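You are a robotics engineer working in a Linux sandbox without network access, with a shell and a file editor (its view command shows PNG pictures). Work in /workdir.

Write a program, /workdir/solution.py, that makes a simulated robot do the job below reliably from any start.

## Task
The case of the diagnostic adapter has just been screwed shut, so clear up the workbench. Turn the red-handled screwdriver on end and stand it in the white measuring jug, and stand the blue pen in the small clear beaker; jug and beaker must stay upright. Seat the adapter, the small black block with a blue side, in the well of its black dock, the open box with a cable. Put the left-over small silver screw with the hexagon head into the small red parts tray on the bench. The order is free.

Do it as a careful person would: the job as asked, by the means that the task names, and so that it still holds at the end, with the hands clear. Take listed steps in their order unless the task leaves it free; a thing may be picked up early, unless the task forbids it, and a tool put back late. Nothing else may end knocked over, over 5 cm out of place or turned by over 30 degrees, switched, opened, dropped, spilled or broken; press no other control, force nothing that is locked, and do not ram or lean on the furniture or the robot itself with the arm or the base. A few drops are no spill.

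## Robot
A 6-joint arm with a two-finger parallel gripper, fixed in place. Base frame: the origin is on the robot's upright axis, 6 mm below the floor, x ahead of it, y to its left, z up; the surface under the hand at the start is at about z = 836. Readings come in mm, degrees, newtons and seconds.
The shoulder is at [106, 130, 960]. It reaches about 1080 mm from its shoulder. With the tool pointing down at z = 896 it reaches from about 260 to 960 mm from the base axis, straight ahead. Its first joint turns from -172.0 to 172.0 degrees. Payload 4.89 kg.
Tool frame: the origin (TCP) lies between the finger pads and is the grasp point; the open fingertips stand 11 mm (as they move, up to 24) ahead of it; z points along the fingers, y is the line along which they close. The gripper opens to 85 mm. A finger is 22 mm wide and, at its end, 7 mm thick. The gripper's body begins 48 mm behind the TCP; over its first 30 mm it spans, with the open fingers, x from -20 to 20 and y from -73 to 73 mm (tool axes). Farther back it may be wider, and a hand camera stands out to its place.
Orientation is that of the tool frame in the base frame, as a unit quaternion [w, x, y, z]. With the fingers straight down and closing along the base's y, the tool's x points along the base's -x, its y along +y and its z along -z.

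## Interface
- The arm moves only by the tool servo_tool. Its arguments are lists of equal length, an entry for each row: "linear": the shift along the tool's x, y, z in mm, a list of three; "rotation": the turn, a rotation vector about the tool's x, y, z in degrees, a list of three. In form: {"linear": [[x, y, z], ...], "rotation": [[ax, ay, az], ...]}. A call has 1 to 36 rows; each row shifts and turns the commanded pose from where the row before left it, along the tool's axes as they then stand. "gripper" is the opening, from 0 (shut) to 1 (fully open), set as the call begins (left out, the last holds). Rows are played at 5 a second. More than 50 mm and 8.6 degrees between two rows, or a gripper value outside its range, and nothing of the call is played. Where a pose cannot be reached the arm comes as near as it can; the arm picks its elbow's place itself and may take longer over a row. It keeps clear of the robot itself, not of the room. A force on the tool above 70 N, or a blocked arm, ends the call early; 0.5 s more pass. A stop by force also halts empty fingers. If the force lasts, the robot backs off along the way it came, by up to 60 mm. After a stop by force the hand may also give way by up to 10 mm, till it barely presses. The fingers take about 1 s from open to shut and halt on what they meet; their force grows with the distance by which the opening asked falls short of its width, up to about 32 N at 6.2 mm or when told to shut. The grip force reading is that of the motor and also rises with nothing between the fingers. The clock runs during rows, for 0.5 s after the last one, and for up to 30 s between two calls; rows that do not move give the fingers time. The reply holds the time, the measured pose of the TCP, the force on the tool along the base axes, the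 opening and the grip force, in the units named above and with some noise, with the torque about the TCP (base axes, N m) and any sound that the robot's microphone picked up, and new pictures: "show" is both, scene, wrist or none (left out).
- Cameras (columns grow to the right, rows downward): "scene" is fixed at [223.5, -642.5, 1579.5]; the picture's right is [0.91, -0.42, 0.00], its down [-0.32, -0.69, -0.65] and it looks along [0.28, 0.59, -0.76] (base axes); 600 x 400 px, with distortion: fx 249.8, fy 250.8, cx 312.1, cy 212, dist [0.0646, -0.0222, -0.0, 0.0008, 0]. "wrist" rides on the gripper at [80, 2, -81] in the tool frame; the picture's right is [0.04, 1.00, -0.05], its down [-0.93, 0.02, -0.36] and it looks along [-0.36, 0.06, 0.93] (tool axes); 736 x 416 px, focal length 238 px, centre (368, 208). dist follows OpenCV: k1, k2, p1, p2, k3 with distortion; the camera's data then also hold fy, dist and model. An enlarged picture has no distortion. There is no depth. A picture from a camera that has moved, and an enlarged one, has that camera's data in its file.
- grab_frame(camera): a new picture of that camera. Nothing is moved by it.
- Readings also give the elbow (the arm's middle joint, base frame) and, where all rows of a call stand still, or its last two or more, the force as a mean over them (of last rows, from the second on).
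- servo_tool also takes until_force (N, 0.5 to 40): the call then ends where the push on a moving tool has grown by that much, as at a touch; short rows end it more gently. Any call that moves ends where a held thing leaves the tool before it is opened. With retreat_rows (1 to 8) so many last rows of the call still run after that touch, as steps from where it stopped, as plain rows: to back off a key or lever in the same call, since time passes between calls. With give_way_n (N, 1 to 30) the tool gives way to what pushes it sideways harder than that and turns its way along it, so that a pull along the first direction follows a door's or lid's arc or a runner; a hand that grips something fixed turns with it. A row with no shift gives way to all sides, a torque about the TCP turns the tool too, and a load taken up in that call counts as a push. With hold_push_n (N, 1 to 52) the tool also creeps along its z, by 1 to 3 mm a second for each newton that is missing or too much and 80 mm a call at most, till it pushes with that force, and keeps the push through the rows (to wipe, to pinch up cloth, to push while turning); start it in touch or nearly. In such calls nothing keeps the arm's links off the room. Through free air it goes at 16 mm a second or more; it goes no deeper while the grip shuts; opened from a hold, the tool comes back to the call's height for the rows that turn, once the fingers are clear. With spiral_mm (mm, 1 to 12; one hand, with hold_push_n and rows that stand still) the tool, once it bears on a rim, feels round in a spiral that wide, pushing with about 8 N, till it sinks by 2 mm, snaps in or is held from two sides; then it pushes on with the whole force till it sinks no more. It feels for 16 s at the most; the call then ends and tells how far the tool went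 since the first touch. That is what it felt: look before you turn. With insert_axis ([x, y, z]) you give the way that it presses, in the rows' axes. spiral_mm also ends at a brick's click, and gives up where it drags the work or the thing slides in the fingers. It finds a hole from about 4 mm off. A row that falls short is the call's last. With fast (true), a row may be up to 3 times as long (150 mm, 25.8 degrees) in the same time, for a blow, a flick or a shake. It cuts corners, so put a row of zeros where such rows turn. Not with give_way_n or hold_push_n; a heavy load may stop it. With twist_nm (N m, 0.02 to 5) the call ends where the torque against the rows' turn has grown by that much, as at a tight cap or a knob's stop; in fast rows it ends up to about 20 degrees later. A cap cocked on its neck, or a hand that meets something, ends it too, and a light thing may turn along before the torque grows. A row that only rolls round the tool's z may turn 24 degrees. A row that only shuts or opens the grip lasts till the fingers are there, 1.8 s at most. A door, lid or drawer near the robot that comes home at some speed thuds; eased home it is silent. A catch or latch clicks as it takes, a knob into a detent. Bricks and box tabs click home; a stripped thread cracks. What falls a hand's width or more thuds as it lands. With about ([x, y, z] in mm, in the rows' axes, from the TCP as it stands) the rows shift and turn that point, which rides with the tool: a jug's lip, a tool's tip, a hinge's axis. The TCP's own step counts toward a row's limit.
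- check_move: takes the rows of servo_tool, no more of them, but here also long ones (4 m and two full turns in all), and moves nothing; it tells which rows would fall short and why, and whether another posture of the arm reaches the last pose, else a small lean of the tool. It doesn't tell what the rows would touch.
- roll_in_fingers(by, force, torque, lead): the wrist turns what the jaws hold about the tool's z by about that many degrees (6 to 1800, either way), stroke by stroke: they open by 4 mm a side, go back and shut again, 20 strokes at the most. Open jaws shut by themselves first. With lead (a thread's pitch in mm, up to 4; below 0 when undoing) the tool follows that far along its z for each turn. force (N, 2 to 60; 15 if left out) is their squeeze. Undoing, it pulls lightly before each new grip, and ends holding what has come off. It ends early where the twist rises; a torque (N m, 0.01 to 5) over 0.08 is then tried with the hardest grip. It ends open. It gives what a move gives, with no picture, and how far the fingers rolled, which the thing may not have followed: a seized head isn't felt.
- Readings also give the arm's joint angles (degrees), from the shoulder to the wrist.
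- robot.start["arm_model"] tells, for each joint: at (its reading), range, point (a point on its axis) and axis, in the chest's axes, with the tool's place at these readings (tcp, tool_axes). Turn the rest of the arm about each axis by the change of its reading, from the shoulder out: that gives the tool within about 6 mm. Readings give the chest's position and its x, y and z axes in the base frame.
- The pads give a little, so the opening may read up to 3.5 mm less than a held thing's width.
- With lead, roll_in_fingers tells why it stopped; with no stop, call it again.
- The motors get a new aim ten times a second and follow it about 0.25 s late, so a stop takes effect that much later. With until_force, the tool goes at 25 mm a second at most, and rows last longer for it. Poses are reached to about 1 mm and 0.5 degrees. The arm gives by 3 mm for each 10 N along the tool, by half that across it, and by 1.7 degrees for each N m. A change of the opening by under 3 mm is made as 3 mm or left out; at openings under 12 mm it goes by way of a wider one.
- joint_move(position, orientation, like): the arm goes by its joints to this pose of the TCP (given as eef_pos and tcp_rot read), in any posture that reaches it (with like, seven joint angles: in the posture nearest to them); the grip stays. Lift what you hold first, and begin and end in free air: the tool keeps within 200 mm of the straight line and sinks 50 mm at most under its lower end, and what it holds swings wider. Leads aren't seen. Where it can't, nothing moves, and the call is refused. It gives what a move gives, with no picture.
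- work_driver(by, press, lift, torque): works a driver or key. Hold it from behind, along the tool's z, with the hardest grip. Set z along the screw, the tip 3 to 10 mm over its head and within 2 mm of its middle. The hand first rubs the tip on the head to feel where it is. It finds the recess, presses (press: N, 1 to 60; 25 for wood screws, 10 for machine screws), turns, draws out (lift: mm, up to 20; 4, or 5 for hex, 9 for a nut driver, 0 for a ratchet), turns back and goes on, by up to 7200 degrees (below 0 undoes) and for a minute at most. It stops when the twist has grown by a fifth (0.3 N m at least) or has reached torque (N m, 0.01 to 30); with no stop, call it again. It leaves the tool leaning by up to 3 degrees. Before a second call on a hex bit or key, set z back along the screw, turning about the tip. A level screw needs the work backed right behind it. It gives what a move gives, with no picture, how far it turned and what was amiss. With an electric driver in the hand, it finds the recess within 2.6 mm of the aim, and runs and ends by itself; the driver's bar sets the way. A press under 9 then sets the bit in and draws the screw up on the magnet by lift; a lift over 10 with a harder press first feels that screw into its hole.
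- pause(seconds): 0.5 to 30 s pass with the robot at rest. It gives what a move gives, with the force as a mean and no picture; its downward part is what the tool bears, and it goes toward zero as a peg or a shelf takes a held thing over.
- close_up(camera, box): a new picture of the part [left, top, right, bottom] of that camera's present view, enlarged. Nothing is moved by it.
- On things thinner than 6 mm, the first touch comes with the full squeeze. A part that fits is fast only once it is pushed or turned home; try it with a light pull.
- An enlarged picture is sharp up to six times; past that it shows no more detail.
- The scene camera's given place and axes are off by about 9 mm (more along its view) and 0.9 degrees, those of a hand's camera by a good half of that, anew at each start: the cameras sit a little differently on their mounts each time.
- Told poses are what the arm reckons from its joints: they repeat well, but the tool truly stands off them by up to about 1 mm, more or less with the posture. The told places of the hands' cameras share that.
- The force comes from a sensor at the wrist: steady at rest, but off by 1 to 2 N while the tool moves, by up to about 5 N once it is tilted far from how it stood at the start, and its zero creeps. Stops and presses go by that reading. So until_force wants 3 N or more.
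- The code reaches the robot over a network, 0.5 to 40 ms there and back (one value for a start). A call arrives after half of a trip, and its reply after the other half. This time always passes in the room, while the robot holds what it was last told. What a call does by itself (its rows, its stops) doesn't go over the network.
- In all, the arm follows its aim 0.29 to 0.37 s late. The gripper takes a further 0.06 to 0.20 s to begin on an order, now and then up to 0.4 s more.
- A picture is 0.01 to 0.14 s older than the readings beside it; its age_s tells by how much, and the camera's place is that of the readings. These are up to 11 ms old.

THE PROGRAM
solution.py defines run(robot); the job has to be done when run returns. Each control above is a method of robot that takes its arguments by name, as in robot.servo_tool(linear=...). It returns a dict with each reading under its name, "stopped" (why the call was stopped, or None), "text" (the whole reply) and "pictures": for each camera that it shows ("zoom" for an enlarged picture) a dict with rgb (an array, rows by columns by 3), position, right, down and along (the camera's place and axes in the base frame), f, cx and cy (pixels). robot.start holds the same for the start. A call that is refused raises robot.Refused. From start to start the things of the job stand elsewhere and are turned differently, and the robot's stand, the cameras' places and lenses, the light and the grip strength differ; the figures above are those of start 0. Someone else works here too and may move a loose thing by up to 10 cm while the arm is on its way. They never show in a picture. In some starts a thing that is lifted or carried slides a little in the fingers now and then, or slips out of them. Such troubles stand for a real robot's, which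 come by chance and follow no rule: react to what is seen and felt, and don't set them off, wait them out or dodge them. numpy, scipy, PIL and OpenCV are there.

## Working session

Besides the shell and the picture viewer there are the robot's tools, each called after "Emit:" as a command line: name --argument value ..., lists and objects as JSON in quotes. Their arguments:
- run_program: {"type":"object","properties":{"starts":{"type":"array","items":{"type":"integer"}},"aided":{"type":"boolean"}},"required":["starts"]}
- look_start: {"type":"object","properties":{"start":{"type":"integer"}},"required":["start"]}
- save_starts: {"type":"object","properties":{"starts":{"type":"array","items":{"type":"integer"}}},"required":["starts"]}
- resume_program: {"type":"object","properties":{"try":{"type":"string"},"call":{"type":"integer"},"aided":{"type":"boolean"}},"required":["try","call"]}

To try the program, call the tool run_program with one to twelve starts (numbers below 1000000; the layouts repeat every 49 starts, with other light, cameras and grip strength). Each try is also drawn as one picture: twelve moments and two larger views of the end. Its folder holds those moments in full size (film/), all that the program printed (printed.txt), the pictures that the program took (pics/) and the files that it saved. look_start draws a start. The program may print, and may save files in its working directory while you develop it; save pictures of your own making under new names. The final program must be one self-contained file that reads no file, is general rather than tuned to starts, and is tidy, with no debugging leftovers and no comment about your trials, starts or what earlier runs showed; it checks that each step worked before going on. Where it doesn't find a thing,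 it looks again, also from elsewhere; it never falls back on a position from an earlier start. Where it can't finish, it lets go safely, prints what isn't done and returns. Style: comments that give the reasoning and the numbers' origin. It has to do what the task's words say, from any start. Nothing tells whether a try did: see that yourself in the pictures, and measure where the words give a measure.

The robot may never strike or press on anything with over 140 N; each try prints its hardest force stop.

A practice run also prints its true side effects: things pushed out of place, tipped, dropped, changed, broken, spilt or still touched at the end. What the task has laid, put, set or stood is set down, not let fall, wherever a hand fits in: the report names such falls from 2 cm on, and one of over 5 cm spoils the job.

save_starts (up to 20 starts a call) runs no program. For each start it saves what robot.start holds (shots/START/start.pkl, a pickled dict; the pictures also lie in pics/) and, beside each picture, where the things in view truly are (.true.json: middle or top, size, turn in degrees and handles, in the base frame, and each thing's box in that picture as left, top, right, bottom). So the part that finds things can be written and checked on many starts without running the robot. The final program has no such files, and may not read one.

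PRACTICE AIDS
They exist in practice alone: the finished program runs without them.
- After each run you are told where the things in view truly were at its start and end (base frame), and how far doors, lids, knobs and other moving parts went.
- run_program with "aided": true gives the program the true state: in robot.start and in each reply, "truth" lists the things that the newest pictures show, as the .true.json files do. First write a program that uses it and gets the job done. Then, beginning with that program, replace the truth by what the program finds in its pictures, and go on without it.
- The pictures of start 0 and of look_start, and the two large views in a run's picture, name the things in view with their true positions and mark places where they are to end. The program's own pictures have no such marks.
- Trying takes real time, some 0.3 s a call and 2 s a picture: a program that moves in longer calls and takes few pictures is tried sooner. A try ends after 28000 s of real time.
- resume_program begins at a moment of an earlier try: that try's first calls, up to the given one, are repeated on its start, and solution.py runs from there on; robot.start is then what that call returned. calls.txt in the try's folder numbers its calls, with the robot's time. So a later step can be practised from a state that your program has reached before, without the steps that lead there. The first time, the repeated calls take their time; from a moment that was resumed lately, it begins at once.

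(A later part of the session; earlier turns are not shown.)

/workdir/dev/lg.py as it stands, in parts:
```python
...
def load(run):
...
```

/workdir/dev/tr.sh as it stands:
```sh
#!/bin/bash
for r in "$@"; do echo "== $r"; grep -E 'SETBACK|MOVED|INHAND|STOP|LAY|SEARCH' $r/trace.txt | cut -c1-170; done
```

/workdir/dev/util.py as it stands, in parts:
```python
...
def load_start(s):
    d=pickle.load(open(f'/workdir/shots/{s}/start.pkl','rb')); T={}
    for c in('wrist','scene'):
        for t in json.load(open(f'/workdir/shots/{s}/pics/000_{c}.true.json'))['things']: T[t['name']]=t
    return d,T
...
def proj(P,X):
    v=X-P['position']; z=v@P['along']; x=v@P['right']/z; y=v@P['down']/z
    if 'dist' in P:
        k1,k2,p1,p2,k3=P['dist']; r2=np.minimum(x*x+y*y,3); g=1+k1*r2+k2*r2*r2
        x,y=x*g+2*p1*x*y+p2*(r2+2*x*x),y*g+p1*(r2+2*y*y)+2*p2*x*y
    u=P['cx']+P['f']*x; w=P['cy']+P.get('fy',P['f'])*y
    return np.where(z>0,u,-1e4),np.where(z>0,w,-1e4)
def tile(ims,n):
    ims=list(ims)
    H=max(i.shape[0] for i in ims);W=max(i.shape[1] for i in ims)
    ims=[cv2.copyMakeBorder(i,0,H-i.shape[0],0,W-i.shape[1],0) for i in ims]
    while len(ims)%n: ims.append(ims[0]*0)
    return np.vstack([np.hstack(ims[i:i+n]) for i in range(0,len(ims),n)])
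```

Emit:
run_program --starts '[2,8,9,10,11,14]' --aided true

```text
start 2: the program ran to its end; ended at 218 s after 112 calls; force stops 0; side effects: none; picture: runs/010_start2/film.png
truly, at the start (base frame, mm): screwdriver middle [516.0, -204.0, 845.0], turned 51.0 degrees; measuring jug middle [268.0, -434.0, 895.0], turned -27.0 degrees; pen middle [567.0, -247.0, 837.0], turned 51.0 degrees; beaker middle [660.0, -860.0, 870.0], turned 129.0 degrees; diagnostic adapter middle [697.0, -139.0, 858.0], turned -42.0 degrees; adapter dock well top [923.0, -156.0, 842.0], turned 135.0 degrees; adapter dock middle [923.0, -156.0, 849.0], turned 135.0 degrees; eight millimetre bolt middle [321.0, -269.0, 839.0], turned 126.0 degrees; parts tray middle [787.0, -19.0, 848.0], turned 57.0 degrees; computer power key middle [311.0, -709.0, 992.0], slid to -0.0 (shut 0.0, open 4.0); sanitiser pump middle [724.0, -583.0, 1017.0], slid to -0.0 (shut 0.0, open 13.0)
truly, at the end (base frame, mm): screwdriver middle [294.0, -439.0, 926.0], turned -152.0 degrees; measuring jug middle [266.0, -437.0, 895.0], turned -27.0 degrees; pen middle [654.0, -845.0, 900.0], turned -53.0 degrees; beaker middle [660.0, -860.0, 870.0], turned 129.0 degrees; diagnostic adapter middle [923.0, -156.0, 868.0], turned 136.0 degrees; adapter dock well top [923.0, -156.0, 842.0], turned 135.0 degrees; adapter dock middle [923.0, -156.0, 849.0], turned 135.0 degrees; eight millimetre bolt middle [787.0, -18.0, 843.0], turned 147.0 degrees; parts tray middle [787.0, -19.0, 848.0], turned 57.0 degrees
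truly, parts that move: computer power key slides from 0 (shut) to 4 (open) mm: -0 at the start, -0 to -0 on the way, -0 at the end; sanitiser pump slides from 0 (shut) to 13 (open) mm: -0 at the start, -0 to -0 on the way, -0 at the end; remote power key slides from 0 (shut) to 4 (open) mm: -0 at the start, -0 to -0 on the way, -0 at the end; workbench right drawer slides from 0 (shut) to 440 (open) mm: 0 at the start, 0 to 0 on the way, 0 at the end; workbench right door turns from 0 (shut) to 105 (open) degrees: 0 at the start, 0 to 0 on the way, 0 at the end

start 8: the program ran to its end; ended at 235 s after 124 calls; force stops 0; side effects: none; picture: runs/010_start8/film.png
truly, at the start (base frame, mm): screwdriver middle [415.0, -84.0, 844.0], turned -98.0 degrees; measuring jug middle [383.0, -409.0, 894.0], turned -170.0 degrees; pen middle [542.0, -115.0, 836.0], turned 91.0 degrees; beaker middle [867.0, -425.0, 869.0], turned -120.0 degrees; diagnostic adapter middle [846.0, 38.0, 857.0], turned 129.0 degrees; adapter dock well top [935.0, 240.0, 841.0], turned -80.0 degrees; adapter dock middle [935.0, 240.0, 848.0], turned -80.0 degrees; eight millimetre bolt middle [340.0, -124.0, 838.0], turned -96.0 degrees; parts tray middle [409.0, 158.0, 847.0], turned 124.0 degrees
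truly, at the end (base frame, mm): screwdriver middle [360.0, -411.0, 925.0], turned -134.0 degrees; measuring jug middle [374.0, -417.0, 894.0], turned -166.0 degrees; pen middle [881.0, -431.0, 898.0], turned 152.0 degrees; beaker middle [867.0, -425.0, 869.0], turned -120.0 degrees; diagnostic adapter middle [937.0, 239.0, 867.0], turned 100.0 degrees; adapter dock well top [935.0, 240.0, 841.0], turned -80.0 degrees; adapter dock middle [935.0, 240.0, 848.0], turned -80.0 degrees; eight millimetre bolt middle [408.0, 157.0, 842.0], turned 34.0 degrees; parts tray middle [409.0, 158.0, 847.0], turned 124.0 degrees
truly, parts that move: computer power key slides from 0 (shut) to 4 (open) mm: -0 at the start, -0 to -0 on the way, -0 at the end; sanitiser pump slides from 0 (shut) to 13 (open) mm: -0 at the start, -0 to -0 on the way, -0 at the end; remote power key slides from 0 (shut) to 4 (open) mm: -0 at the start, -0 to -0 on the way, -0 at the end; workbench drawer lock turns from 0 (shut) to 90 (open) degrees: 90 at the start, 90 to 90 on the way, 90 at the end; workbench right drawer slides from 0 (shut) to 440 (open) mm: 0 at the start, 0 to 0 on the way, 0 at the end; workbench right door turns from 0 (shut) to 105 (open) degrees: 0 at the start, 0 to 0 on the way, 0 at the end; workbench left drawer slides from 0 (shut) to 440 (open) mm: 0 at the start, 0 to 0 on the way, 0 at the end
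Setback: the screw slipped out of the fingers.

start 9: the program ran to its end; ended at 418 s after 213 calls; force stops 0; side effects: none; picture: runs/010_start9/film.png
truly, at the start (base frame, mm): screwdriver middle [569.0, 3.0, 834.0], turned 73.0 degrees; measuring jug middle [255.0, -282.0, 884.0], turned 59.0 degrees; pen middle [608.0, -98.0, 826.0], turned -149.0 degrees; beaker middle [747.0, -533.0, 859.0], turned -33.0 degrees; diagnostic adapter middle [697.0, -177.0, 847.0], turned 131.0 degrees; adapter dock middle [952.0, -242.0, 838.0], turned 54.0 degrees; eight millimetre bolt middle [384.0, -138.0, 828.0], turned 34.0 degrees; parts tray middle [813.0, 148.0, 837.0], turned -15.0 degrees
truly, at the end (base frame, mm): screwdriver middle [260.0, -265.0, 915.0], turned 7.0 degrees; measuring jug middle [261.0, -281.0, 884.0], turned 59.0 degrees; pen middle [733.0, -541.0, 887.0], turned 32.0 degrees; beaker middle [747.0, -533.0, 859.0], turned -33.0 degrees; diagnostic adapter middle [893.0, -112.0, 847.0], turned 20.0 degrees; adapter dock well top [952.0, -242.0, 831.0], turned 54.0 degrees; adapter dock middle [952.0, -242.0, 838.0], turned 54.0 degrees; eight millimetre bolt middle [816.0, 145.0, 832.0], turned -105.0 degrees; parts tray middle [813.0, 148.0, 837.0], turned -15.0 degrees
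truly, parts that move: computer power key slides from 0 (shut) to 4 (open) mm: -0 at the start, -0 to -0 on the way, -0 at the end; sanitiser pump slides from 0 (shut) to 13 (open) mm: -0 at the start, -0 to -0 on the way, -0 at the end; remote power key slides from 0 (shut) to 4 (open) mm: -0 at the start, -0 to -0 on the way, -0 at the end
Setback: the adapter did not go into the dock.
Setback: the adapter did not go into the dock.
Setback: the adapter did not go into the dock.
Setback: the adapter did not go into the dock.
Setback: the adapter did not go into the dock.
Setback: the adapter did not go into the dock.
Not done: the adapter is not in the dock.

start 10: the program ran to its end; ended at 218 s after 109 calls; force stops 0; side effects: none; picture: runs/010_start10/film.png
truly, at the start (base frame, mm): screwdriver middle [602.0, -38.0, 839.0], turned 119.0 degrees; measuring jug middle [325.0, -382.0, 890.0], turned 21.0 degrees; pen middle [807.0, -65.0, 832.0], turned -34.0 degrees; beaker middle [640.0, -704.0, 865.0], turned -154.0 degrees; diagnostic adapter middle [739.0, -268.0, 852.0], turned -26.0 degrees; adapter dock well top [916.0, -148.0, 837.0], turned 54.0 degrees; adapter dock middle [916.0, -148.0, 843.0], turned 54.0 degrees; eight millimetre bolt middle [701.0, -181.0, 834.0], turned 38.0 degrees; parts tray middle [838.0, 155.0, 842.0], turned 42.0 degrees
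truly, at the end (base frame, mm): screwdriver middle [354.0, -369.0, 921.0], turned -141.0 degrees; measuring jug middle [325.0, -383.0, 890.0], turned 22.0 degrees; pen middle [642.0, -720.0, 893.0], turned 91.0 degrees; beaker middle [640.0, -704.0, 865.0], turned -154.0 degrees; diagnostic adapter middle [916.0, -149.0, 862.0], turned 54.0 degrees; adapter dock well top [916.0, -148.0, 837.0], turned 54.0 degrees; adapter dock middle [916.0, -148.0, 843.0], turned 54.0 degrees; eight millimetre bolt middle [840.0, 152.0, 838.0], turned -48.0 degrees; parts tray middle [838.0, 155.0, 842.0], turned 42.0 degrees
truly, parts that move: computer power key slides from 0 (shut) to 4 (open) mm: -0 at the start, -0 to -0 on the way, -0 at the end; sanitiser pump slides from 0 (shut) to 13 (open) mm: -0 at the start, -0 to -0 on the way, -0 at the end; remote power key slides from 0 (shut) to 4 (open) mm: -0 at the start, -0 to -0 on the way, -0 at the end; workbench right drawer slides from 0 (shut) to 440 (open) mm: 0 at the start, 0 to 0 on the way, 0 at the end; workbench drawer lock turns from 0 (shut) to 90 (open) degrees: 90 at the start, 90 to 90 on the way, 90 at the end; workbench left drawer slides from 0 (shut) to 440 (open) mm: 0 at the start, 0 to 0 on the way, 0 at the end

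start 11: the program ran to its end; ended at 220 s after 111 calls; force stops 0; side effects: none; picture: runs/010_start11/film.png
truly, at the start (base frame, mm): screwdriver middle [636.0, -39.0, 847.0], turned 129.0 degrees; measuring jug middle [305.0, -400.0, 898.0], turned -81.0 degrees; pen middle [810.0, -23.0, 840.0], turned 46.0 degrees; beaker middle [693.0, -648.0, 873.0], turned 76.0 degrees; diagnostic adapter middle [854.0, -303.0, 860.0], turned 26.0 degrees; adapter dock well top [969.0, -81.0, 845.0], turned 111.0 degrees; adapter dock middle [969.0, -81.0, 851.0], turned 111.0 degrees; eight millimetre bolt middle [584.0, -132.0, 842.0], turned -90.0 degrees; parts tray middle [801.0, 177.0, 850.0], turned -114.0 degrees
truly, at the end (base frame, mm): screwdriver middle [316.0, -414.0, 929.0], turned -153.0 degrees; measuring jug middle [303.0, -401.0, 898.0], turned -81.0 degrees; pen middle [704.0, -658.0, 901.0], turned 136.0 degrees; beaker middle [693.0, -648.0, 873.0], turned 76.0 degrees; diagnostic adapter middle [969.0, -80.0, 870.0], turned -69.0 degrees; adapter dock well top [969.0, -81.0, 845.0], turned 111.0 degrees; adapter dock middle [969.0, -81.0, 851.0], turned 111.0 degrees; eight millimetre bolt middle [803.0, 176.0, 846.0], turned 155.0 degrees; parts tray middle [801.0, 177.0, 850.0], turned -114.0 degrees
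truly, parts that move: computer power key slides from 0 (shut) to 4 (open) mm: -0 at the start, -0 to -0 on the way, -0 at the end; sanitiser pump slides from 0 (shut) to 13 (open) mm: -0 at the start, -0 to -0 on the way, -0 at the end; remote power key slides from 0 (shut) to 4 (open) mm: -0 at the start, -0 to -0 on the way, -0 at the end; workbench right drawer slides from 0 (shut) to 440 (open) mm: 0 at the start, 0 to 0 on the way, 0 at the end; workbench left drawer slides from 0 (shut) to 440 (open) mm: 0 at the start, 0 to 0 on the way, 0 at the end; workbench drawer lock turns from 0 (shut) to 90 (open) degrees: 90 at the start, 90 to 90 on the way, 90 at the end; workbench left door turns from 0 (shut) to 105 (open) degrees: 0 at the start, 0 to 0 on the way, 0 at the end

start 14: the program ran to its end; ended at 435 s after 210 calls; force stops 0; side effects: none; picture: runs/010_start14/film.png
truly, at the start (base frame, mm): screwdriver middle [626.0, -87.0, 847.0], turned 23.0 degrees; measuring jug middle [303.0, -324.0, 898.0], turned -147.0 degrees; pen middle [727.0, -159.0, 840.0], turned 52.0 degrees; beaker middle [800.0, -548.0, 873.0], turned 23.0 degrees; diagnostic adapter middle [786.0, -227.0, 860.0], turned 36.0 degrees; adapter dock well top [775.0, -7.0, 844.0], turned 135.0 degrees; adapter dock middle [775.0, -7.0, 851.0], turned 135.0 degrees; eight millimetre bolt middle [442.0, -324.0, 841.0], turned 154.0 degrees; parts tray middle [725.0, 217.0, 850.0], turned 47.0 degrees
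truly, at the end (base frame, mm): screwdriver middle [296.0, -329.0, 928.0], turned -146.0 degrees; measuring jug middle [303.0, -324.0, 898.0], turned -147.0 degrees; pen middle [796.0, -181.0, 840.0], turned 48.0 degrees; beaker middle [800.0, -548.0, 873.0], turned 23.0 degrees; diagnostic adapter middle [777.0, -9.0, 870.0], turned -45.0 degrees; adapter dock well top [775.0, -7.0, 844.0], turned 135.0 degrees; adapter dock middle [775.0, -7.0, 851.0], turned 135.0 degrees; eight millimetre bolt middle [725.0, 217.0, 845.0], turned 137.0 degrees; parts tray middle [725.0, 217.0, 850.0], turned 47.0 degrees
truly, parts that move: computer power key slides from 0 (shut) to 4 (open) mm: -0 at the start, -0 to -0 on the way, -0 at the end; sanitiser pump slides from 0 (shut) to 13 (open) mm: -0 at the start, -0 to -0 on the way, -0 at the end
Setback: the screw is no longer where it was.
Setback: the pen cannot be put down there as it is held.
Setback: the pen cannot be put down there as it is held.
Setback: the pen cannot be put down there as it is held.
Setback: the pen cannot be put down there as it is held.
Setback: the pen cannot be put down there as it is held.
Setback: the pen cannot be put down there as it is held.
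Not done: the pen is not in the beaker.
```

```bash
cd /workdir && dev/tr.sh runs/010_*; head -75 runs/010_start9/trace.txt
```

```text
== runs/010_start10
 31  61.3    MOVED dock lead [1122.0, -96.0, 1080.0] -> [1122.0, -99.0, 1080.0] None None
 52  98.3    INHAND off [ 2.9 -0.3 -0.   0.3] gap 12.5
 79 153.7    MOVED pen [640.0, -714.0, 900.0] -> [642.0, -720.0, 893.0] 91.0 59
103 205.9    MOVED screwdriver [354.0, -368.0, 925.0] -> [354.0, -369.0, 921.0] -141.0 62
== runs/010_start11
 75 151.0    INHAND off [ 2.4 -0.1 -1.5  5.9] gap 8.8
 81 159.3    MOVED pen [704.0, -656.0, 907.0] -> [704.0, -658.0, 901.0] 136.0 59
105 209.8    MOVED screwdriver [319.0, -412.0, 934.0] -> [316.0, -414.0, 929.0] -153.0 62
== runs/010_start14
 42  85.5    MOVED eight millimetre bolt [442.0, -324.0, 841.0] -> [358.0, -353.0, 841.0] 154.0 0
 43  85.5   SETBACK the screw is no longer where it was
 81 175.5   SETBACK the pen cannot be put down there as it is held
 81 175.5 SET_DOWN PEN LAY
100 215.1   SETBACK the pen cannot be put down there as it is held
100 215.1 SET_DOWN PEN LAY
119 255.1   SETBACK the pen cannot be put down there as it is held
119 255.1 SET_DOWN PEN LAY
145 307.4    MOVED screwdriver [292.0, -330.0, 933.0] -> [296.0, -329.0, 928.0] -146.0 62
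163 340.5   SETBACK the pen cannot be put down there as it is held
163 340.5 SET_DOWN PEN LAY
182 380.6   SETBACK the pen cannot be put down there as it is held
182 380.6 SET_DOWN PEN LAY
201 420.5   SETBACK the pen cannot be put down there as it is held
201 420.5 SET_DOWN PEN LAY
204 423.4    INHAND off [-3.1 -0.3  2.6  2.8] gap 8.8
208 429.9    MOVED pen [795.0, -180.0, 843.0] -> [796.0, -181.0, 840.0] 48.0 0
== runs/010_start2
 75 148.0    INHAND off [ 3.3  0.2 -1.7  5.1] gap 8.8
 81 156.3    MOVED pen [653.0, -863.0, 906.0] -> [649.0, -864.0, 905.0] 8.0 90
 82 158.3    MOVED pen [649.0, -864.0, 905.0] -> [654.0, -845.0, 900.0] -53.0 119
106 206.9    MOVED screwdriver [296.0, -441.0, 932.0] -> [294.0, -439.0, 926.0] -152.0 62
106 206.9    MOVED measuring jug [268.0, -434.0, 895.0] -> [266.0, -437.0, 895.0] -27.0 0
== runs/010_start8
 29  59.0    INHAND off [-0.2 -1.1 -7.  -0.2] gap 80.0
 49  93.5    STOP: stopped in row 5: the held thing left the tool; the commanded pose is now the measured one
 49  93.5    INHAND off [  1.8  -2.1 -46.3  -0.3] gap 0.0
 49  93.5   SETBACK the screw slipped out of the fingers
 90 171.6    MOVED pen [880.0, -431.0, 903.0] -> [881.0, -431.0, 898.0] 152.0 59
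110 211.9    INHAND off [ -4.4   0.3  15.  -14.1] gap 24.0
112 213.6    INHAND off [-3.3 -0.2  9.6 -8.1] gap 24.0
114 213.6    INHAND off [ -6.7   0.3  15.6 -16.2] gap None
115 220.6    MOVED measuring jug [383.0, -409.0, 894.0] -> [377.0, -415.0, 894.0] -166.0 0
116 221.9    MOVED measuring jug [377.0, -415.0, 894.0] -> [374.0, -416.0, 894.0] -167.0 0
118 223.8    MOVED screwdriver [364.0, -409.0, 936.0] -> [360.0, -411.0, 925.0] -134.0 62
== runs/010_start9
 31  65.5    MOVED dock lead [1122.0, -56.0, 1074.0] -> [1120.0, -59.0, 1074.0] None None
 31  65.5   SETBACK the adapter did not go into the dock
 32  66.9    MOVED dock lead [1120.0, -59.0, 1074.0] -> [1123.0, -56.0, 1074.0] None None
 32  66.9 SET_DOWN ADAPTER LAY
 51 102.3    MOVED dock lead [1123.0, -56.0, 1074.0] -> [1120.0, -59.0, 1073.0] None None
 51 102.3   SETBACK the adapter did not go into the dock
 52 103.8    MOVED dock lead [1120.0, -59.0, 1073.0] -> [1123.0, -55.0, 1074.0] None None
 52 103.8 SET_DOWN ADAPTER LAY
 71 139.7    MOVED dock lead [1123.0, -55.0, 1074.0] -> [1120.0, -59.0, 1073.0] None None
 71 139.7   SETBACK the adapter did not go into the dock
 72 141.1    MOVED dock lead [1120.0, -59.0, 1073.0] -> [1123.0, -55.0, 1074.0] None None
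 72 141.1 SET_DOWN ADAPTER LAY
121 244.3    MOVED pen [743.0, -544.0, 893.0] -> [740.0, -547.0, 891.0] 61.0 90
122 246.3    MOVED pen [740.0, -547.0, 891.0] -> [733.0, -541.0, 887.0] 32.0 90
139 283.5    INHAND off [ 2.6  0.4 -0.7  0.3] gap 24.1
141 285.2    INHAND off [-0.8 -1.8  5.  -3.1] gap 24.1
144 292.1    MOVED measuring jug [255.0, -282.0, 884.0] -> [260.0, -282.0, 884.0] 58.0 0
147 295.4    MOVED screwdriver [262.0, -268.0, 923.0] -> [260.0, -265.0, 915.0] 7.0 62
166 328.7    MOVED dock lead [1123.0, -55.0, 1074.0] -> [1120.0, -58.0, 1073.0] None None
166 328.7   SETBACK the adapter did not go into the dock
167 330.1    MOVED dock lead [1120.0, -58.0, 1073.0] -> [1123.0, -55.0, 1074.0] None None
167 330.1 SET_DOWN ADAPTER LAY
186 365.9    MOVED dock lead [1123.0, -55.0, 1074.0] -> [1120.0, -58.0, 1073.0] None None
186 365.9   SETBACK the adapter did not go into the dock
187 367.3    MOVED dock lead [1120.0, -58.0, 1073.0] -> [1123.0, -55.0, 1074.0] None None
187 367.3 SET_DOWN ADAPTER LAY
206 403.0    MOVED dock lead [1123.0, -55.0, 1074.0] -> [1120.0, -57.0, 1073.0] None None
206 403.0   SETBACK the adapter did not go into the dock
207 404.4    MOVED dock lead [1120.0, -57.0, 1073.0] -> [1123.0, -55.0, 1074.0] None None
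207 404.4 SET_DOWN ADAPTER LAY
 17  25.5   find computer 0.68 (1.1,-1.1|1)
 17  25.5   find pump bottle 0.80 (-0.2,-0.7|-0)
 17  25.5   find jug 0.71 (-0.5,2.5|-3)
 17  25.5   find beaker 0.87 (-3.2,-0.8)
 17  25.5   find tray 0.84 (2.8,-4.4|-1)
 17  25.5   find remote control 0.80 @998,53
 17  25.5   find dock 0.67 (-0.4,1.4|0)
 17  25.5   find adapter 0.74 (-2.7,-0.0|-2)
 17  25.5   find stamp 0.70 (1.1,-2.3)
 17  25.5   find screwdriver 0.92 (-2.4,-0.2|0)
 17  25.5   find pen 0.96 (1.0,1.5|1)
 17  25.5   find screw 0.90 (-1.6,0.5|3)
 17  25.5   route 1 [ -21   51   41  102   94 -156] room 93 0.0s
 19  40.9   find dock 0.72 (0.1,0.9|-0)
 19  40.9 TAKE ADAPTER
 19  40.9   route 1 [-19  32  70  98  99 -63] room 102 0.0s
 21  44.6   find adapter 0.93 (-0.8,-0.4|-1)
 21  44.6   grasp w 46 x -8 tilt 32 0.5s
 21  44.6   route 1 [-31  44  57  71  80  16] room 36 0.0s
 23  48.8   find adapter 0.98 (-0.8,0.1|-0)
 26  53.5   feel [ 0.3  0.3 -0.2] F [0.0, 0.9, 1.8]
 27  56.3   gap 0 -> 46.0
 28  57.9 SET_DOWN ADAPTER
 28  57.9   route 2 [-32  64  27  94  58  95] room 33 0.0s
 30  63.2   home dock 0 0.00 0.00
 31  65.5    MOVED dock lead [1122.0, -56.0, 1074.0] -> [1120.0, -59.0, 1074.0] None None
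 31  65.5   feel [ 0.5 -0.9 34.4] F [1.2, 0.6, 0.9]
 31  65.5   SETBACK the adapter did not go into the dock
 32  66.9    MOVED dock lead [1120.0, -59.0, 1074.0] -> [1123.0, -56.0, 1074.0] None None
 32  66.9 SET_DOWN ADAPTER LAY
 32  66.9   route 1 [-24  41  78 143  68 139] room 24 0.0s
 35  74.2   feel [0.3 0.4 8.3] F [1.0, 0.7, 0.8]
 36  76.0   gap 60 -> 60.1
 37  77.6   route 1 [-32  44  61 121  76 104] room 54 0.0s
 39  79.5   find dock 0.87 (-0.8,-0.5|-0)
 39  79.5 TAKE ADAPTER
 39  79.5   route 1 [-22  37  64 109  83 136] room 99 0.0s
 41  81.6   find adapter 0.82 (-0.8,0.1|0)
 41  81.6   grasp w 46 x -8 tilt 32 0.3s
 41  81.6   route 1 [-24  41  78 142  67 -42] room 36 0.0s
 43  87.8   find adapter 0.92 (-1.2,-0.7|2)
 46  92.6   feel [ 0.1 -0.2 -0.2] F [0.5, 0.3, 0.4]
 47  95.2   gap 0 -> 46.4
 48  96.8 SET_DOWN ADAPTER
 48  96.8   route 2 [-32  64  26  93  58 -85] room 33 0.0s
 50 100.0   home dock 12321 0.02 0.98
 51 102.3    MOVED dock lead [1123.0, -56.0, 1074.0] -> [1120.0, -59.0, 1073.0] None None
 51 102.3   feel [ 0.7 -0.1 34.8] F [1.6, 0.9, 0.9]
 51 102.3   SETBACK the adapter did not go into the dock
 52 103.8    MOVED dock lead [1120.0, -59.0, 1073.0] -> [1123.0, -55.0, 1074.0] None None
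 52 103.8 SET_DOWN ADAPTER LAY
 52 103.8   route 1 [-24  41  78 143  68 -41] room 24 0.0s
 55 111.1   feel [ 0.3 -0.1  8.5] F [0.9, 0.7, 0.7]
 56 112.7   gap 60 -> 60.1
 57 114.3   route 1 [ -21   52   41  101   94 -156] room 92 0.0s
 59 118.6   find dock 0.71 (0.9,0.9|-0)
 59 118.6 TAKE ADAPTER
 59 118.6   route 1 [ -11   43   54  102   98 -124] room 102 0.0s
 61 120.7   find adapter 0.83 (0.4,0.4|1)
 61 120.7   grasp w 46 x -8 tilt 32 0.3s
 61 120.7   route 1 [-24  41  78 142  68 -41] room 36 0.0s
 63 124.7   find adapter 0.92 (-0.5,-0.9|2)
 66 129.5   feel [-0.5  0.   0.4] F [0.8, -0.1, 0.2]
 67 132.3   gap 0 -> 46.4
 68 133.9 SET_DOWN ADAPTER
 68 133.9   route 2 [-32  64  27  93  58 -85] room 33 0.0s
 70 137.4   home dock 12342 0.03 0.97
 71 139.7    MOVED dock lead [1123.0, -55.0, 1074.0] -> [1120.0, -59.0, 1073.0] None None
 71 139.7   feel [-0.2 -0.5 35.5] F [1.7, 0.9, 1.8]
 71 139.7   SETBACK the adapter did not go into the dock
 72 141.1    MOVED dock lead [1120.0, -59.0, 1073.0] -> [1123.0, -55.0, 1074.0] None None
 72 141.1 SET_DOWN ADAPTER LAY
 72 141.1   route 1 [-24  41  78 143  68 -41] room 24 0.0s
 75 148.3   feel [-0.2  0.1  8.9] F [1.2, 0.4, 0.6]
 76 150.1   gap 60 -> 60.1
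```

```bash
cd /workdir && python dev/lg.py runs/010_start9 3 0.55 18 50; ls runs/010_start9/film
```

```text
00_0s.png
01_20s.png
02_56s.png
03_76s.png
04_102s.png
05_126s.png
06_159s.png
07_191s.png
08_244s.png
09_292s.png
10_364s.png
11_418s.png
```

View /tmp/b.png

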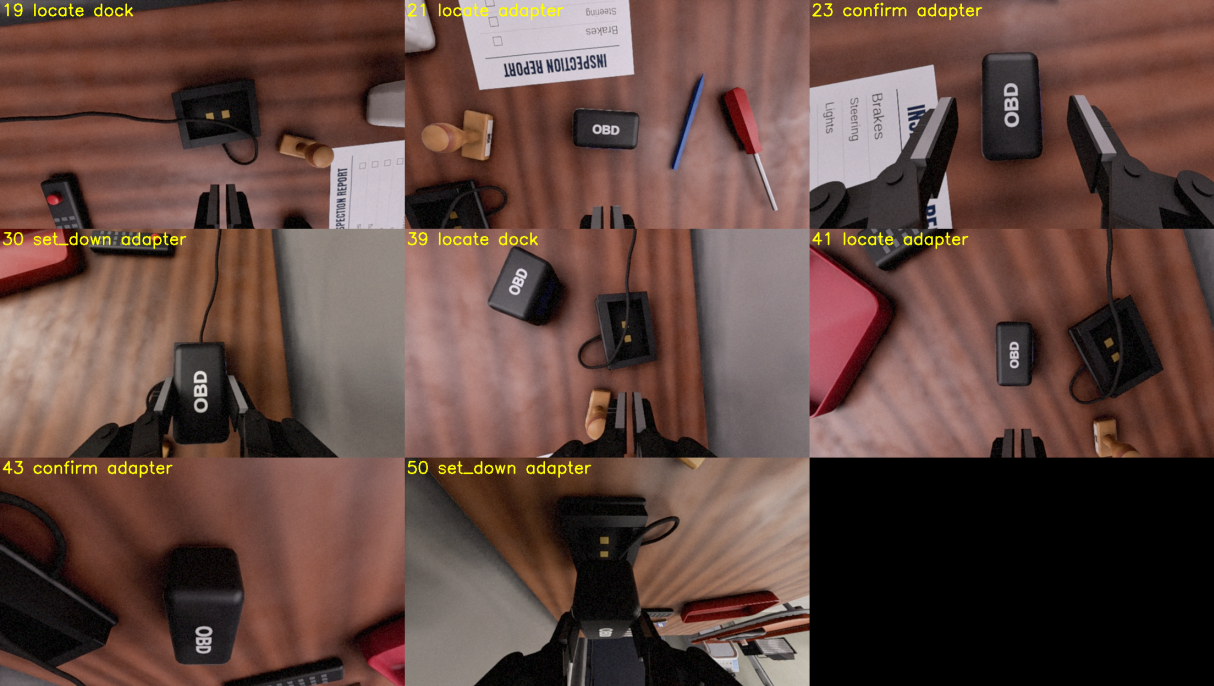

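View /workdir/runs/010_start9/film.png

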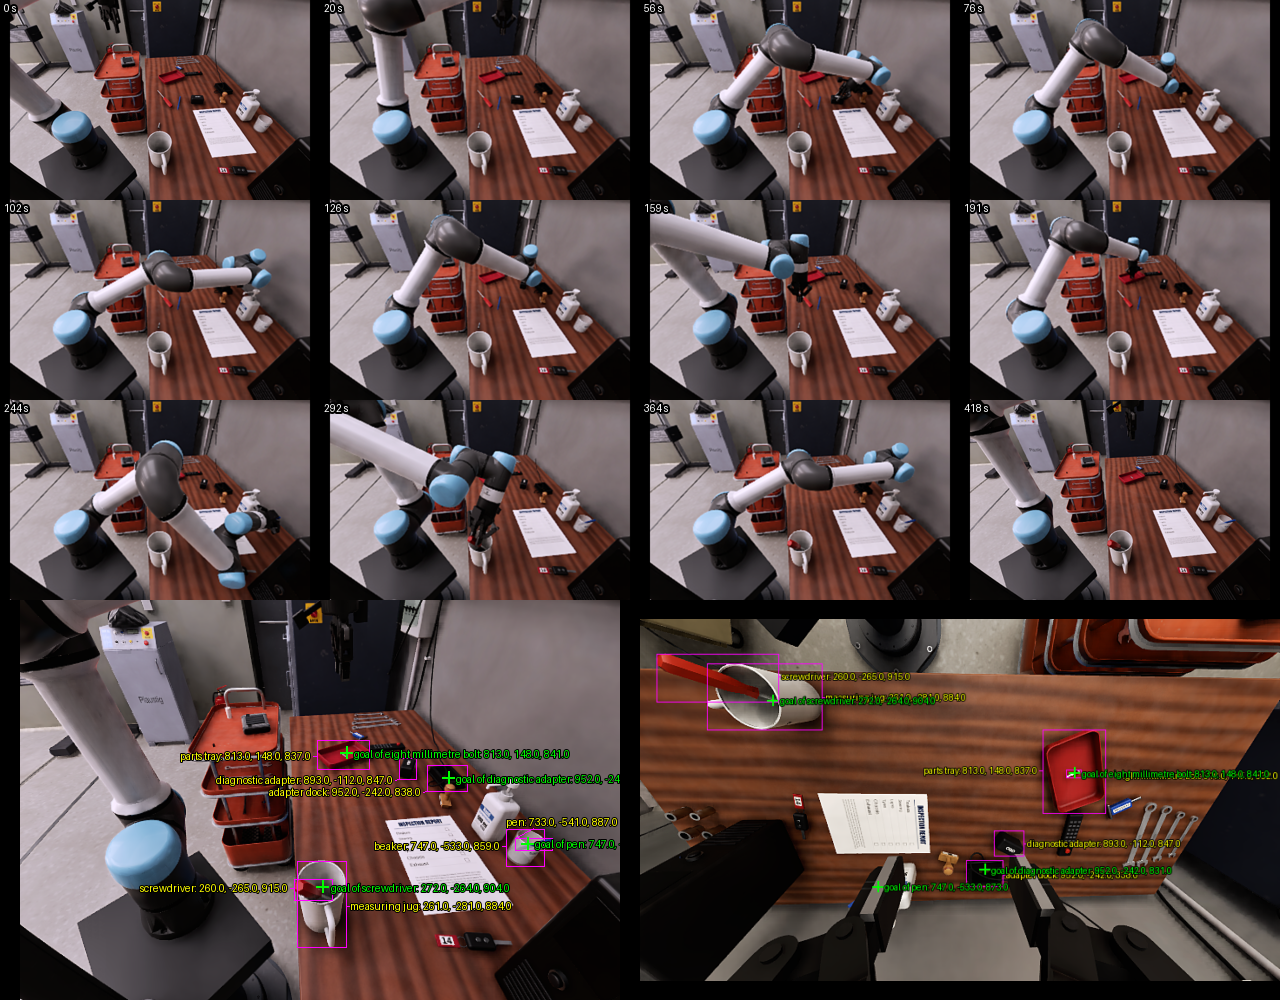

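```bash
cd /workdir && cat dev/util.py dev/t4.py; ls shots/9 shots/9/pics; python - <<'E'
import json
for n in ('scene','wrist'):
    T=json.load(open(f'shots/9/pics/000_{n}.true.json'))
    T=T if isinstance(T,list) else T.get('things',T)
    for t in T:
        if 'dock' in t['name'] or 'plug' in t['name'] or 'socket' in t['name']: print(n,t)
E
```

```text
import pickle,json,os,glob,cv2,numpy as np
def load_start(s):
    d=pickle.load(open(f'/workdir/shots/{s}/start.pkl','rb')); T={}
    for c in('wrist','scene'):
        for t in json.load(open(f'/workdir/shots/{s}/pics/000_{c}.true.json'))['things']: T[t['name']]=t
    return d,T
def load_pic(f):
    P=json.load(open(f[:-4]+'.json'))
    for k in('position','right','down','along','dist'):
        if k in P: P[k]=np.array(P[k],float)
    P['rgb']=cv2.imread(f)[:,:,::-1].copy(); return P
def proj(P,X):
    v=X-P['position']; z=v@P['along']; x=v@P['right']/z; y=v@P['down']/z
    if 'dist' in P:
        k1,k2,p1,p2,k3=P['dist']; r2=np.minimum(x*x+y*y,3); g=1+k1*r2+k2*r2*r2
        x,y=x*g+2*p1*x*y+p2*(r2+2*x*x),y*g+p1*(r2+2*y*y)+2*p2*x*y
    u=P['cx']+P['f']*x; w=P['cy']+P.get('fy',P['f'])*y
    return np.where(z>0,u,-1e4),np.where(z>0,w,-1e4)
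def tile(ims,n):
    ims=list(ims)
    H=max(i.shape[0] for i in ims);W=max(i.shape[1] for i in ims)
    ims=[cv2.copyMakeBorder(i,0,H-i.shape[0],0,W-i.shape[1],0) for i in ims]
    while len(ims)%n: ims.append(ims[0]*0)
    return np.vstack([np.hstack(ims[i:i+n]) for i in range(0,len(ims),n)])
import sys; sys.path.insert(0,'dev')
from t2 import *
NAMES={'screwdriver':'screwdriver','pen':'pen','screw':'eight millimetre bolt','adapter':'diagnostic adapter','dock':'adapter dock','tray':'parts tray','jug':'measuring jug','beaker':'beaker','computer':'small computer','pump bottle':'sanitiser bottle','stamp':'rubber stamp'}
def true_pose(kind,T):
    t=T.get(NAMES[kind.name])
    if t is None: return None
    P=shift(*t['centre'])@turn('z',t['yaw'])
    if kind is JUG: P=P@shift(21.5)@turn('z',180)
    if kind is COMPUTER: P=P@turn('z',90)
    return P
def err(kind,P,T):
    Q=true_pose(kind,T)
    if Q is None or P is None: return '?'
    m,s=step_between(Q,P); sym=kind.symmetry or 360
    return '%.0f,%.0f'%tuple(m[:2])+('|%.0f'%((s[2]+sym/2)%sym-sym/2) if kind.symmetry or kind is JUG else '')
if __name__=='__main__':
  for run in sorted(glob.glob(sys.argv[1])):
    arm,views,z,T,log=survey_views(run); t=time.time()
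    fr=find_bench(views,z); size=BENCH
    plan=Plan(fr,(-30,-10),size+10,2); o=run[-2:]+' '
    for k in(SCREWDRIVER,PEN,SCREW,ADAPTER,DOCK,TRAY,JUG,BEAKER,COMPUTER,BOTTLE,STAMP):
        sc,P=find(k,views,plan); e=err(k,P,T)
        if k in(COMPUTER,BOTTLE,STAMP) and P is not None: e+='@%.0f,%.0f'%tuple((inverse(fr)@P)[:2,3])
        o+='%s %.2f(%s) '%(k.name[-4:],sc,e)
    print(o,'%.1fs'%(time.time()-t))
shots/9:
pics
start.pkl

shots/9/pics:
000_scene.json
000_scene.png
000_scene.true.json
000_wrist.json
000_wrist.png
000_wrist.true.json
scene {'name': 'adapter dock', 'centre': [952.0, -242.0, 838.0], 'size': [120.0, 85.0, 32.0], 'yaw': 54.0, 'tilt': 0, 'foot_top_z': [822.0, 854.0], 'box': [407, 165, 447, 191]}
wrist {'name': 'adapter dock', 'centre': [952.0, -242.0, 838.0], 'size': [120.0, 85.0, 32.0], 'yaw': 54.0, 'tilt': 0, 'foot_top_z': [822.0, 854.0], 'box': [175, 323, 208, 355]}
```

```bash
cd /workdir && cat dev/t2.py | head -14; cat dev/benchframe.py | head -20; python - <<'E'
import sys; sys.path.insert(0,'dev')
from lg import *
log=load('runs/010_start9')
for i in (17,19,31): print({k:v for k,v in log[i]['T'].items() if 'dock' in k or 'plug' in k})
print(list(log[-1]['T']))
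ims=[]
for s in range(40):
    d,T=load_start(s); t=T['adapter dock']
    P=d['pictures']['scene']; P={k:(np.array(v,float) if k in('position','right','down','along','dist') else v) for k,v in P.items()}
    u,v=proj(P,np.array(t['centre'])); u,v=int(u),int(v)
    im=cv2.copyMakeBorder(P['rgb'][:,:,::-1],50,50,50,50,0)[v+15:v+80,u+12:u+88]
    im=cv2.resize((255*(im/255)**.55).astype(np.uint8),None,fx=2.6,fy=2.6,interpolation=cv2.INTER_CUBIC)
    cv2.putText(im,str(s),(2,18),0,.7,(0,255,255),2); ims.append(im)
cv2.imwrite('/tmp/b.png',tile(ims,8))
E
```

```text
import sys,time; sys.path.insert(0,'dev'); sys.path.insert(0,'.')
from util import *
exec(''.join(open(f).read() for f in sorted(glob.glob('src/*.py'))))
np.set_printoptions(precision=2,suppress=True,linewidth=200)
def survey_views(run):
    log=pickle.load(open(run+'/log.pkl','rb'))
    class R: start=log[0]
    arm=Arm(R); views=[]
    for l in log:
        if 'wrist' in l['pictures']:
            arm.reading=l
            views.append(View(l['pictures']['wrist'],hidden=[apply(arm.pose,p) for p in hand_outline(arm.gap)]))
    cf=run+'/cal.pkl'
    if not os.path.exists(cf): pickle.dump(calibrate(views,830),open(cf,'wb'))
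import sys; sys.path.insert(0,'dev')
from util import *
log=pickle.load(open('runs/004_start1/log.pkl','rb'))
Ps=[l['pictures']['wrist'] for l in log if 'wrist' in l['pictures']]
def ortho(Ps,z,yaw,us,vs):
    v,u=np.meshgrid(vs,us); c,s=np.cos(np.radians(yaw)),np.sin(np.radians(yaw))
    X=np.dstack([c*u-s*v,s*u+c*v,u*0+z]); L=[]
    for P in Ps:
        a,b=proj(P,X); im=cv2.remap(P['rgb'],(a-.5).astype('f'),(b-.5).astype('f'),cv2.INTER_LINEAR).astype('f')
        H,W=P['rgb'].shape[:2]; bad=(a<1)|(a>W-1)|(b<1)|(b>H-1)
        if W>700: bad|=(b>390)|((b>235)&(abs(a-368)>70))
        im[bad]=np.nan; L.append(im)
    return np.nanmedian(L,0) if len(L)>1 else L[0]
def feat(im):
    r,g,b=im[...,0]+3,im[...,1]+3,im[...,2]+3
    wood=(r/g>1.3)&(g/b>1.1)&(r/g<2.6)
    return np.where(np.isnan(r),0,wood*2.-1).astype('f')
Y=1.35
tm=ortho(Ps,820,Y,np.arange(300,1200,3.),np.arange(-900,900,3.)); ft=feat(tm)
big=np.nan_to_num(ortho(Ps,820,Y,np.arange(300,1200,1.),np.arange(-900,900,1.))).astype(np.uint8)[:,:,::-1]//2+60
{'adapter dock': {'name': 'adapter dock', 'centre': [952.0, -242.0, 838.0], 'size': [120.0, 85.0, 32.0], 'yaw': 54.0, 'tilt': 0, 'foot_top_z': [822.0, 854.0]}, 'adapter dock well': {'name': 'adapter dock well', 'top': [952.0, -242.0, 831.0], 'size': [88.0, 54.0], 'yaw': 54.0}, 'dock lead': {'name': 'dock lead', 'centre': [1122.0, -56.0, 1074.0], 'corners': [[1312.0, 88.0, 1484.0], [1290.0, 103.0, 1463.0], [865.0, -224.0, 834.0], [890.0, -254.0, 855.0]], 'top_z': 1484.0}}
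{'adapter dock': {'name': 'adapter dock', 'centre': [952.0, -242.0, 838.0], 'size': [120.0, 85.0, 32.0], 'yaw': 54.0, 'tilt': 0, 'foot_top_z': [822.0, 854.0]}, 'adapter dock well': {'name': 'adapter dock well', 'top': [952.0, -242.0, 831.0], 'size': [88.0, 54.0], 'yaw': 54.0}, 'dock lead': {'name': 'dock lead', 'centre': [1122.0, -56.0, 1074.0], 'corners': [[1312.0, 88.0, 1484.0], [1290.0, 103.0, 1463.0], [865.0, -224.0, 834.0], [890.0, -254.0, 855.0]], 'top_z': 1484.0}}
{'adapter dock': {'name': 'adapter dock', 'centre': [952.0, -242.0, 838.0], 'size': [120.0, 85.0, 32.0], 'yaw': 54.0, 'tilt': 0, 'foot_top_z': [822.0, 854.0]}, 'adapter dock well': {'name': 'adapter dock well', 'top': [952.0, -242.0, 831.0], 'size': [88.0, 54.0], 'yaw': 54.0}, 'dock lead': {'name': 'dock lead', 'centre': [1120.0, -59.0, 1074.0], 'corners': [[1312.0, 88.0, 1484.0], [1290.0, 103.0, 1463.0], [864.0, -228.0, 839.0], [896.0, -254.0, 856.0]], 'top_z': 1484.0}}
['screwdriver', 'measuring jug', 'pen', 'beaker', 'diagnostic adapter', 'adapter dock', 'eight millimetre bolt', 'parts tray', 'computer power key', 'adapter dock well', 'small computer', 'sanitiser pump', 'sanitiser bottle', 'computer lead', 'report sheet', 'car key', 'rubber stamp', 'dock lead', 'remote power key', 'remote control', 'tread gauge', 'spanner']
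```

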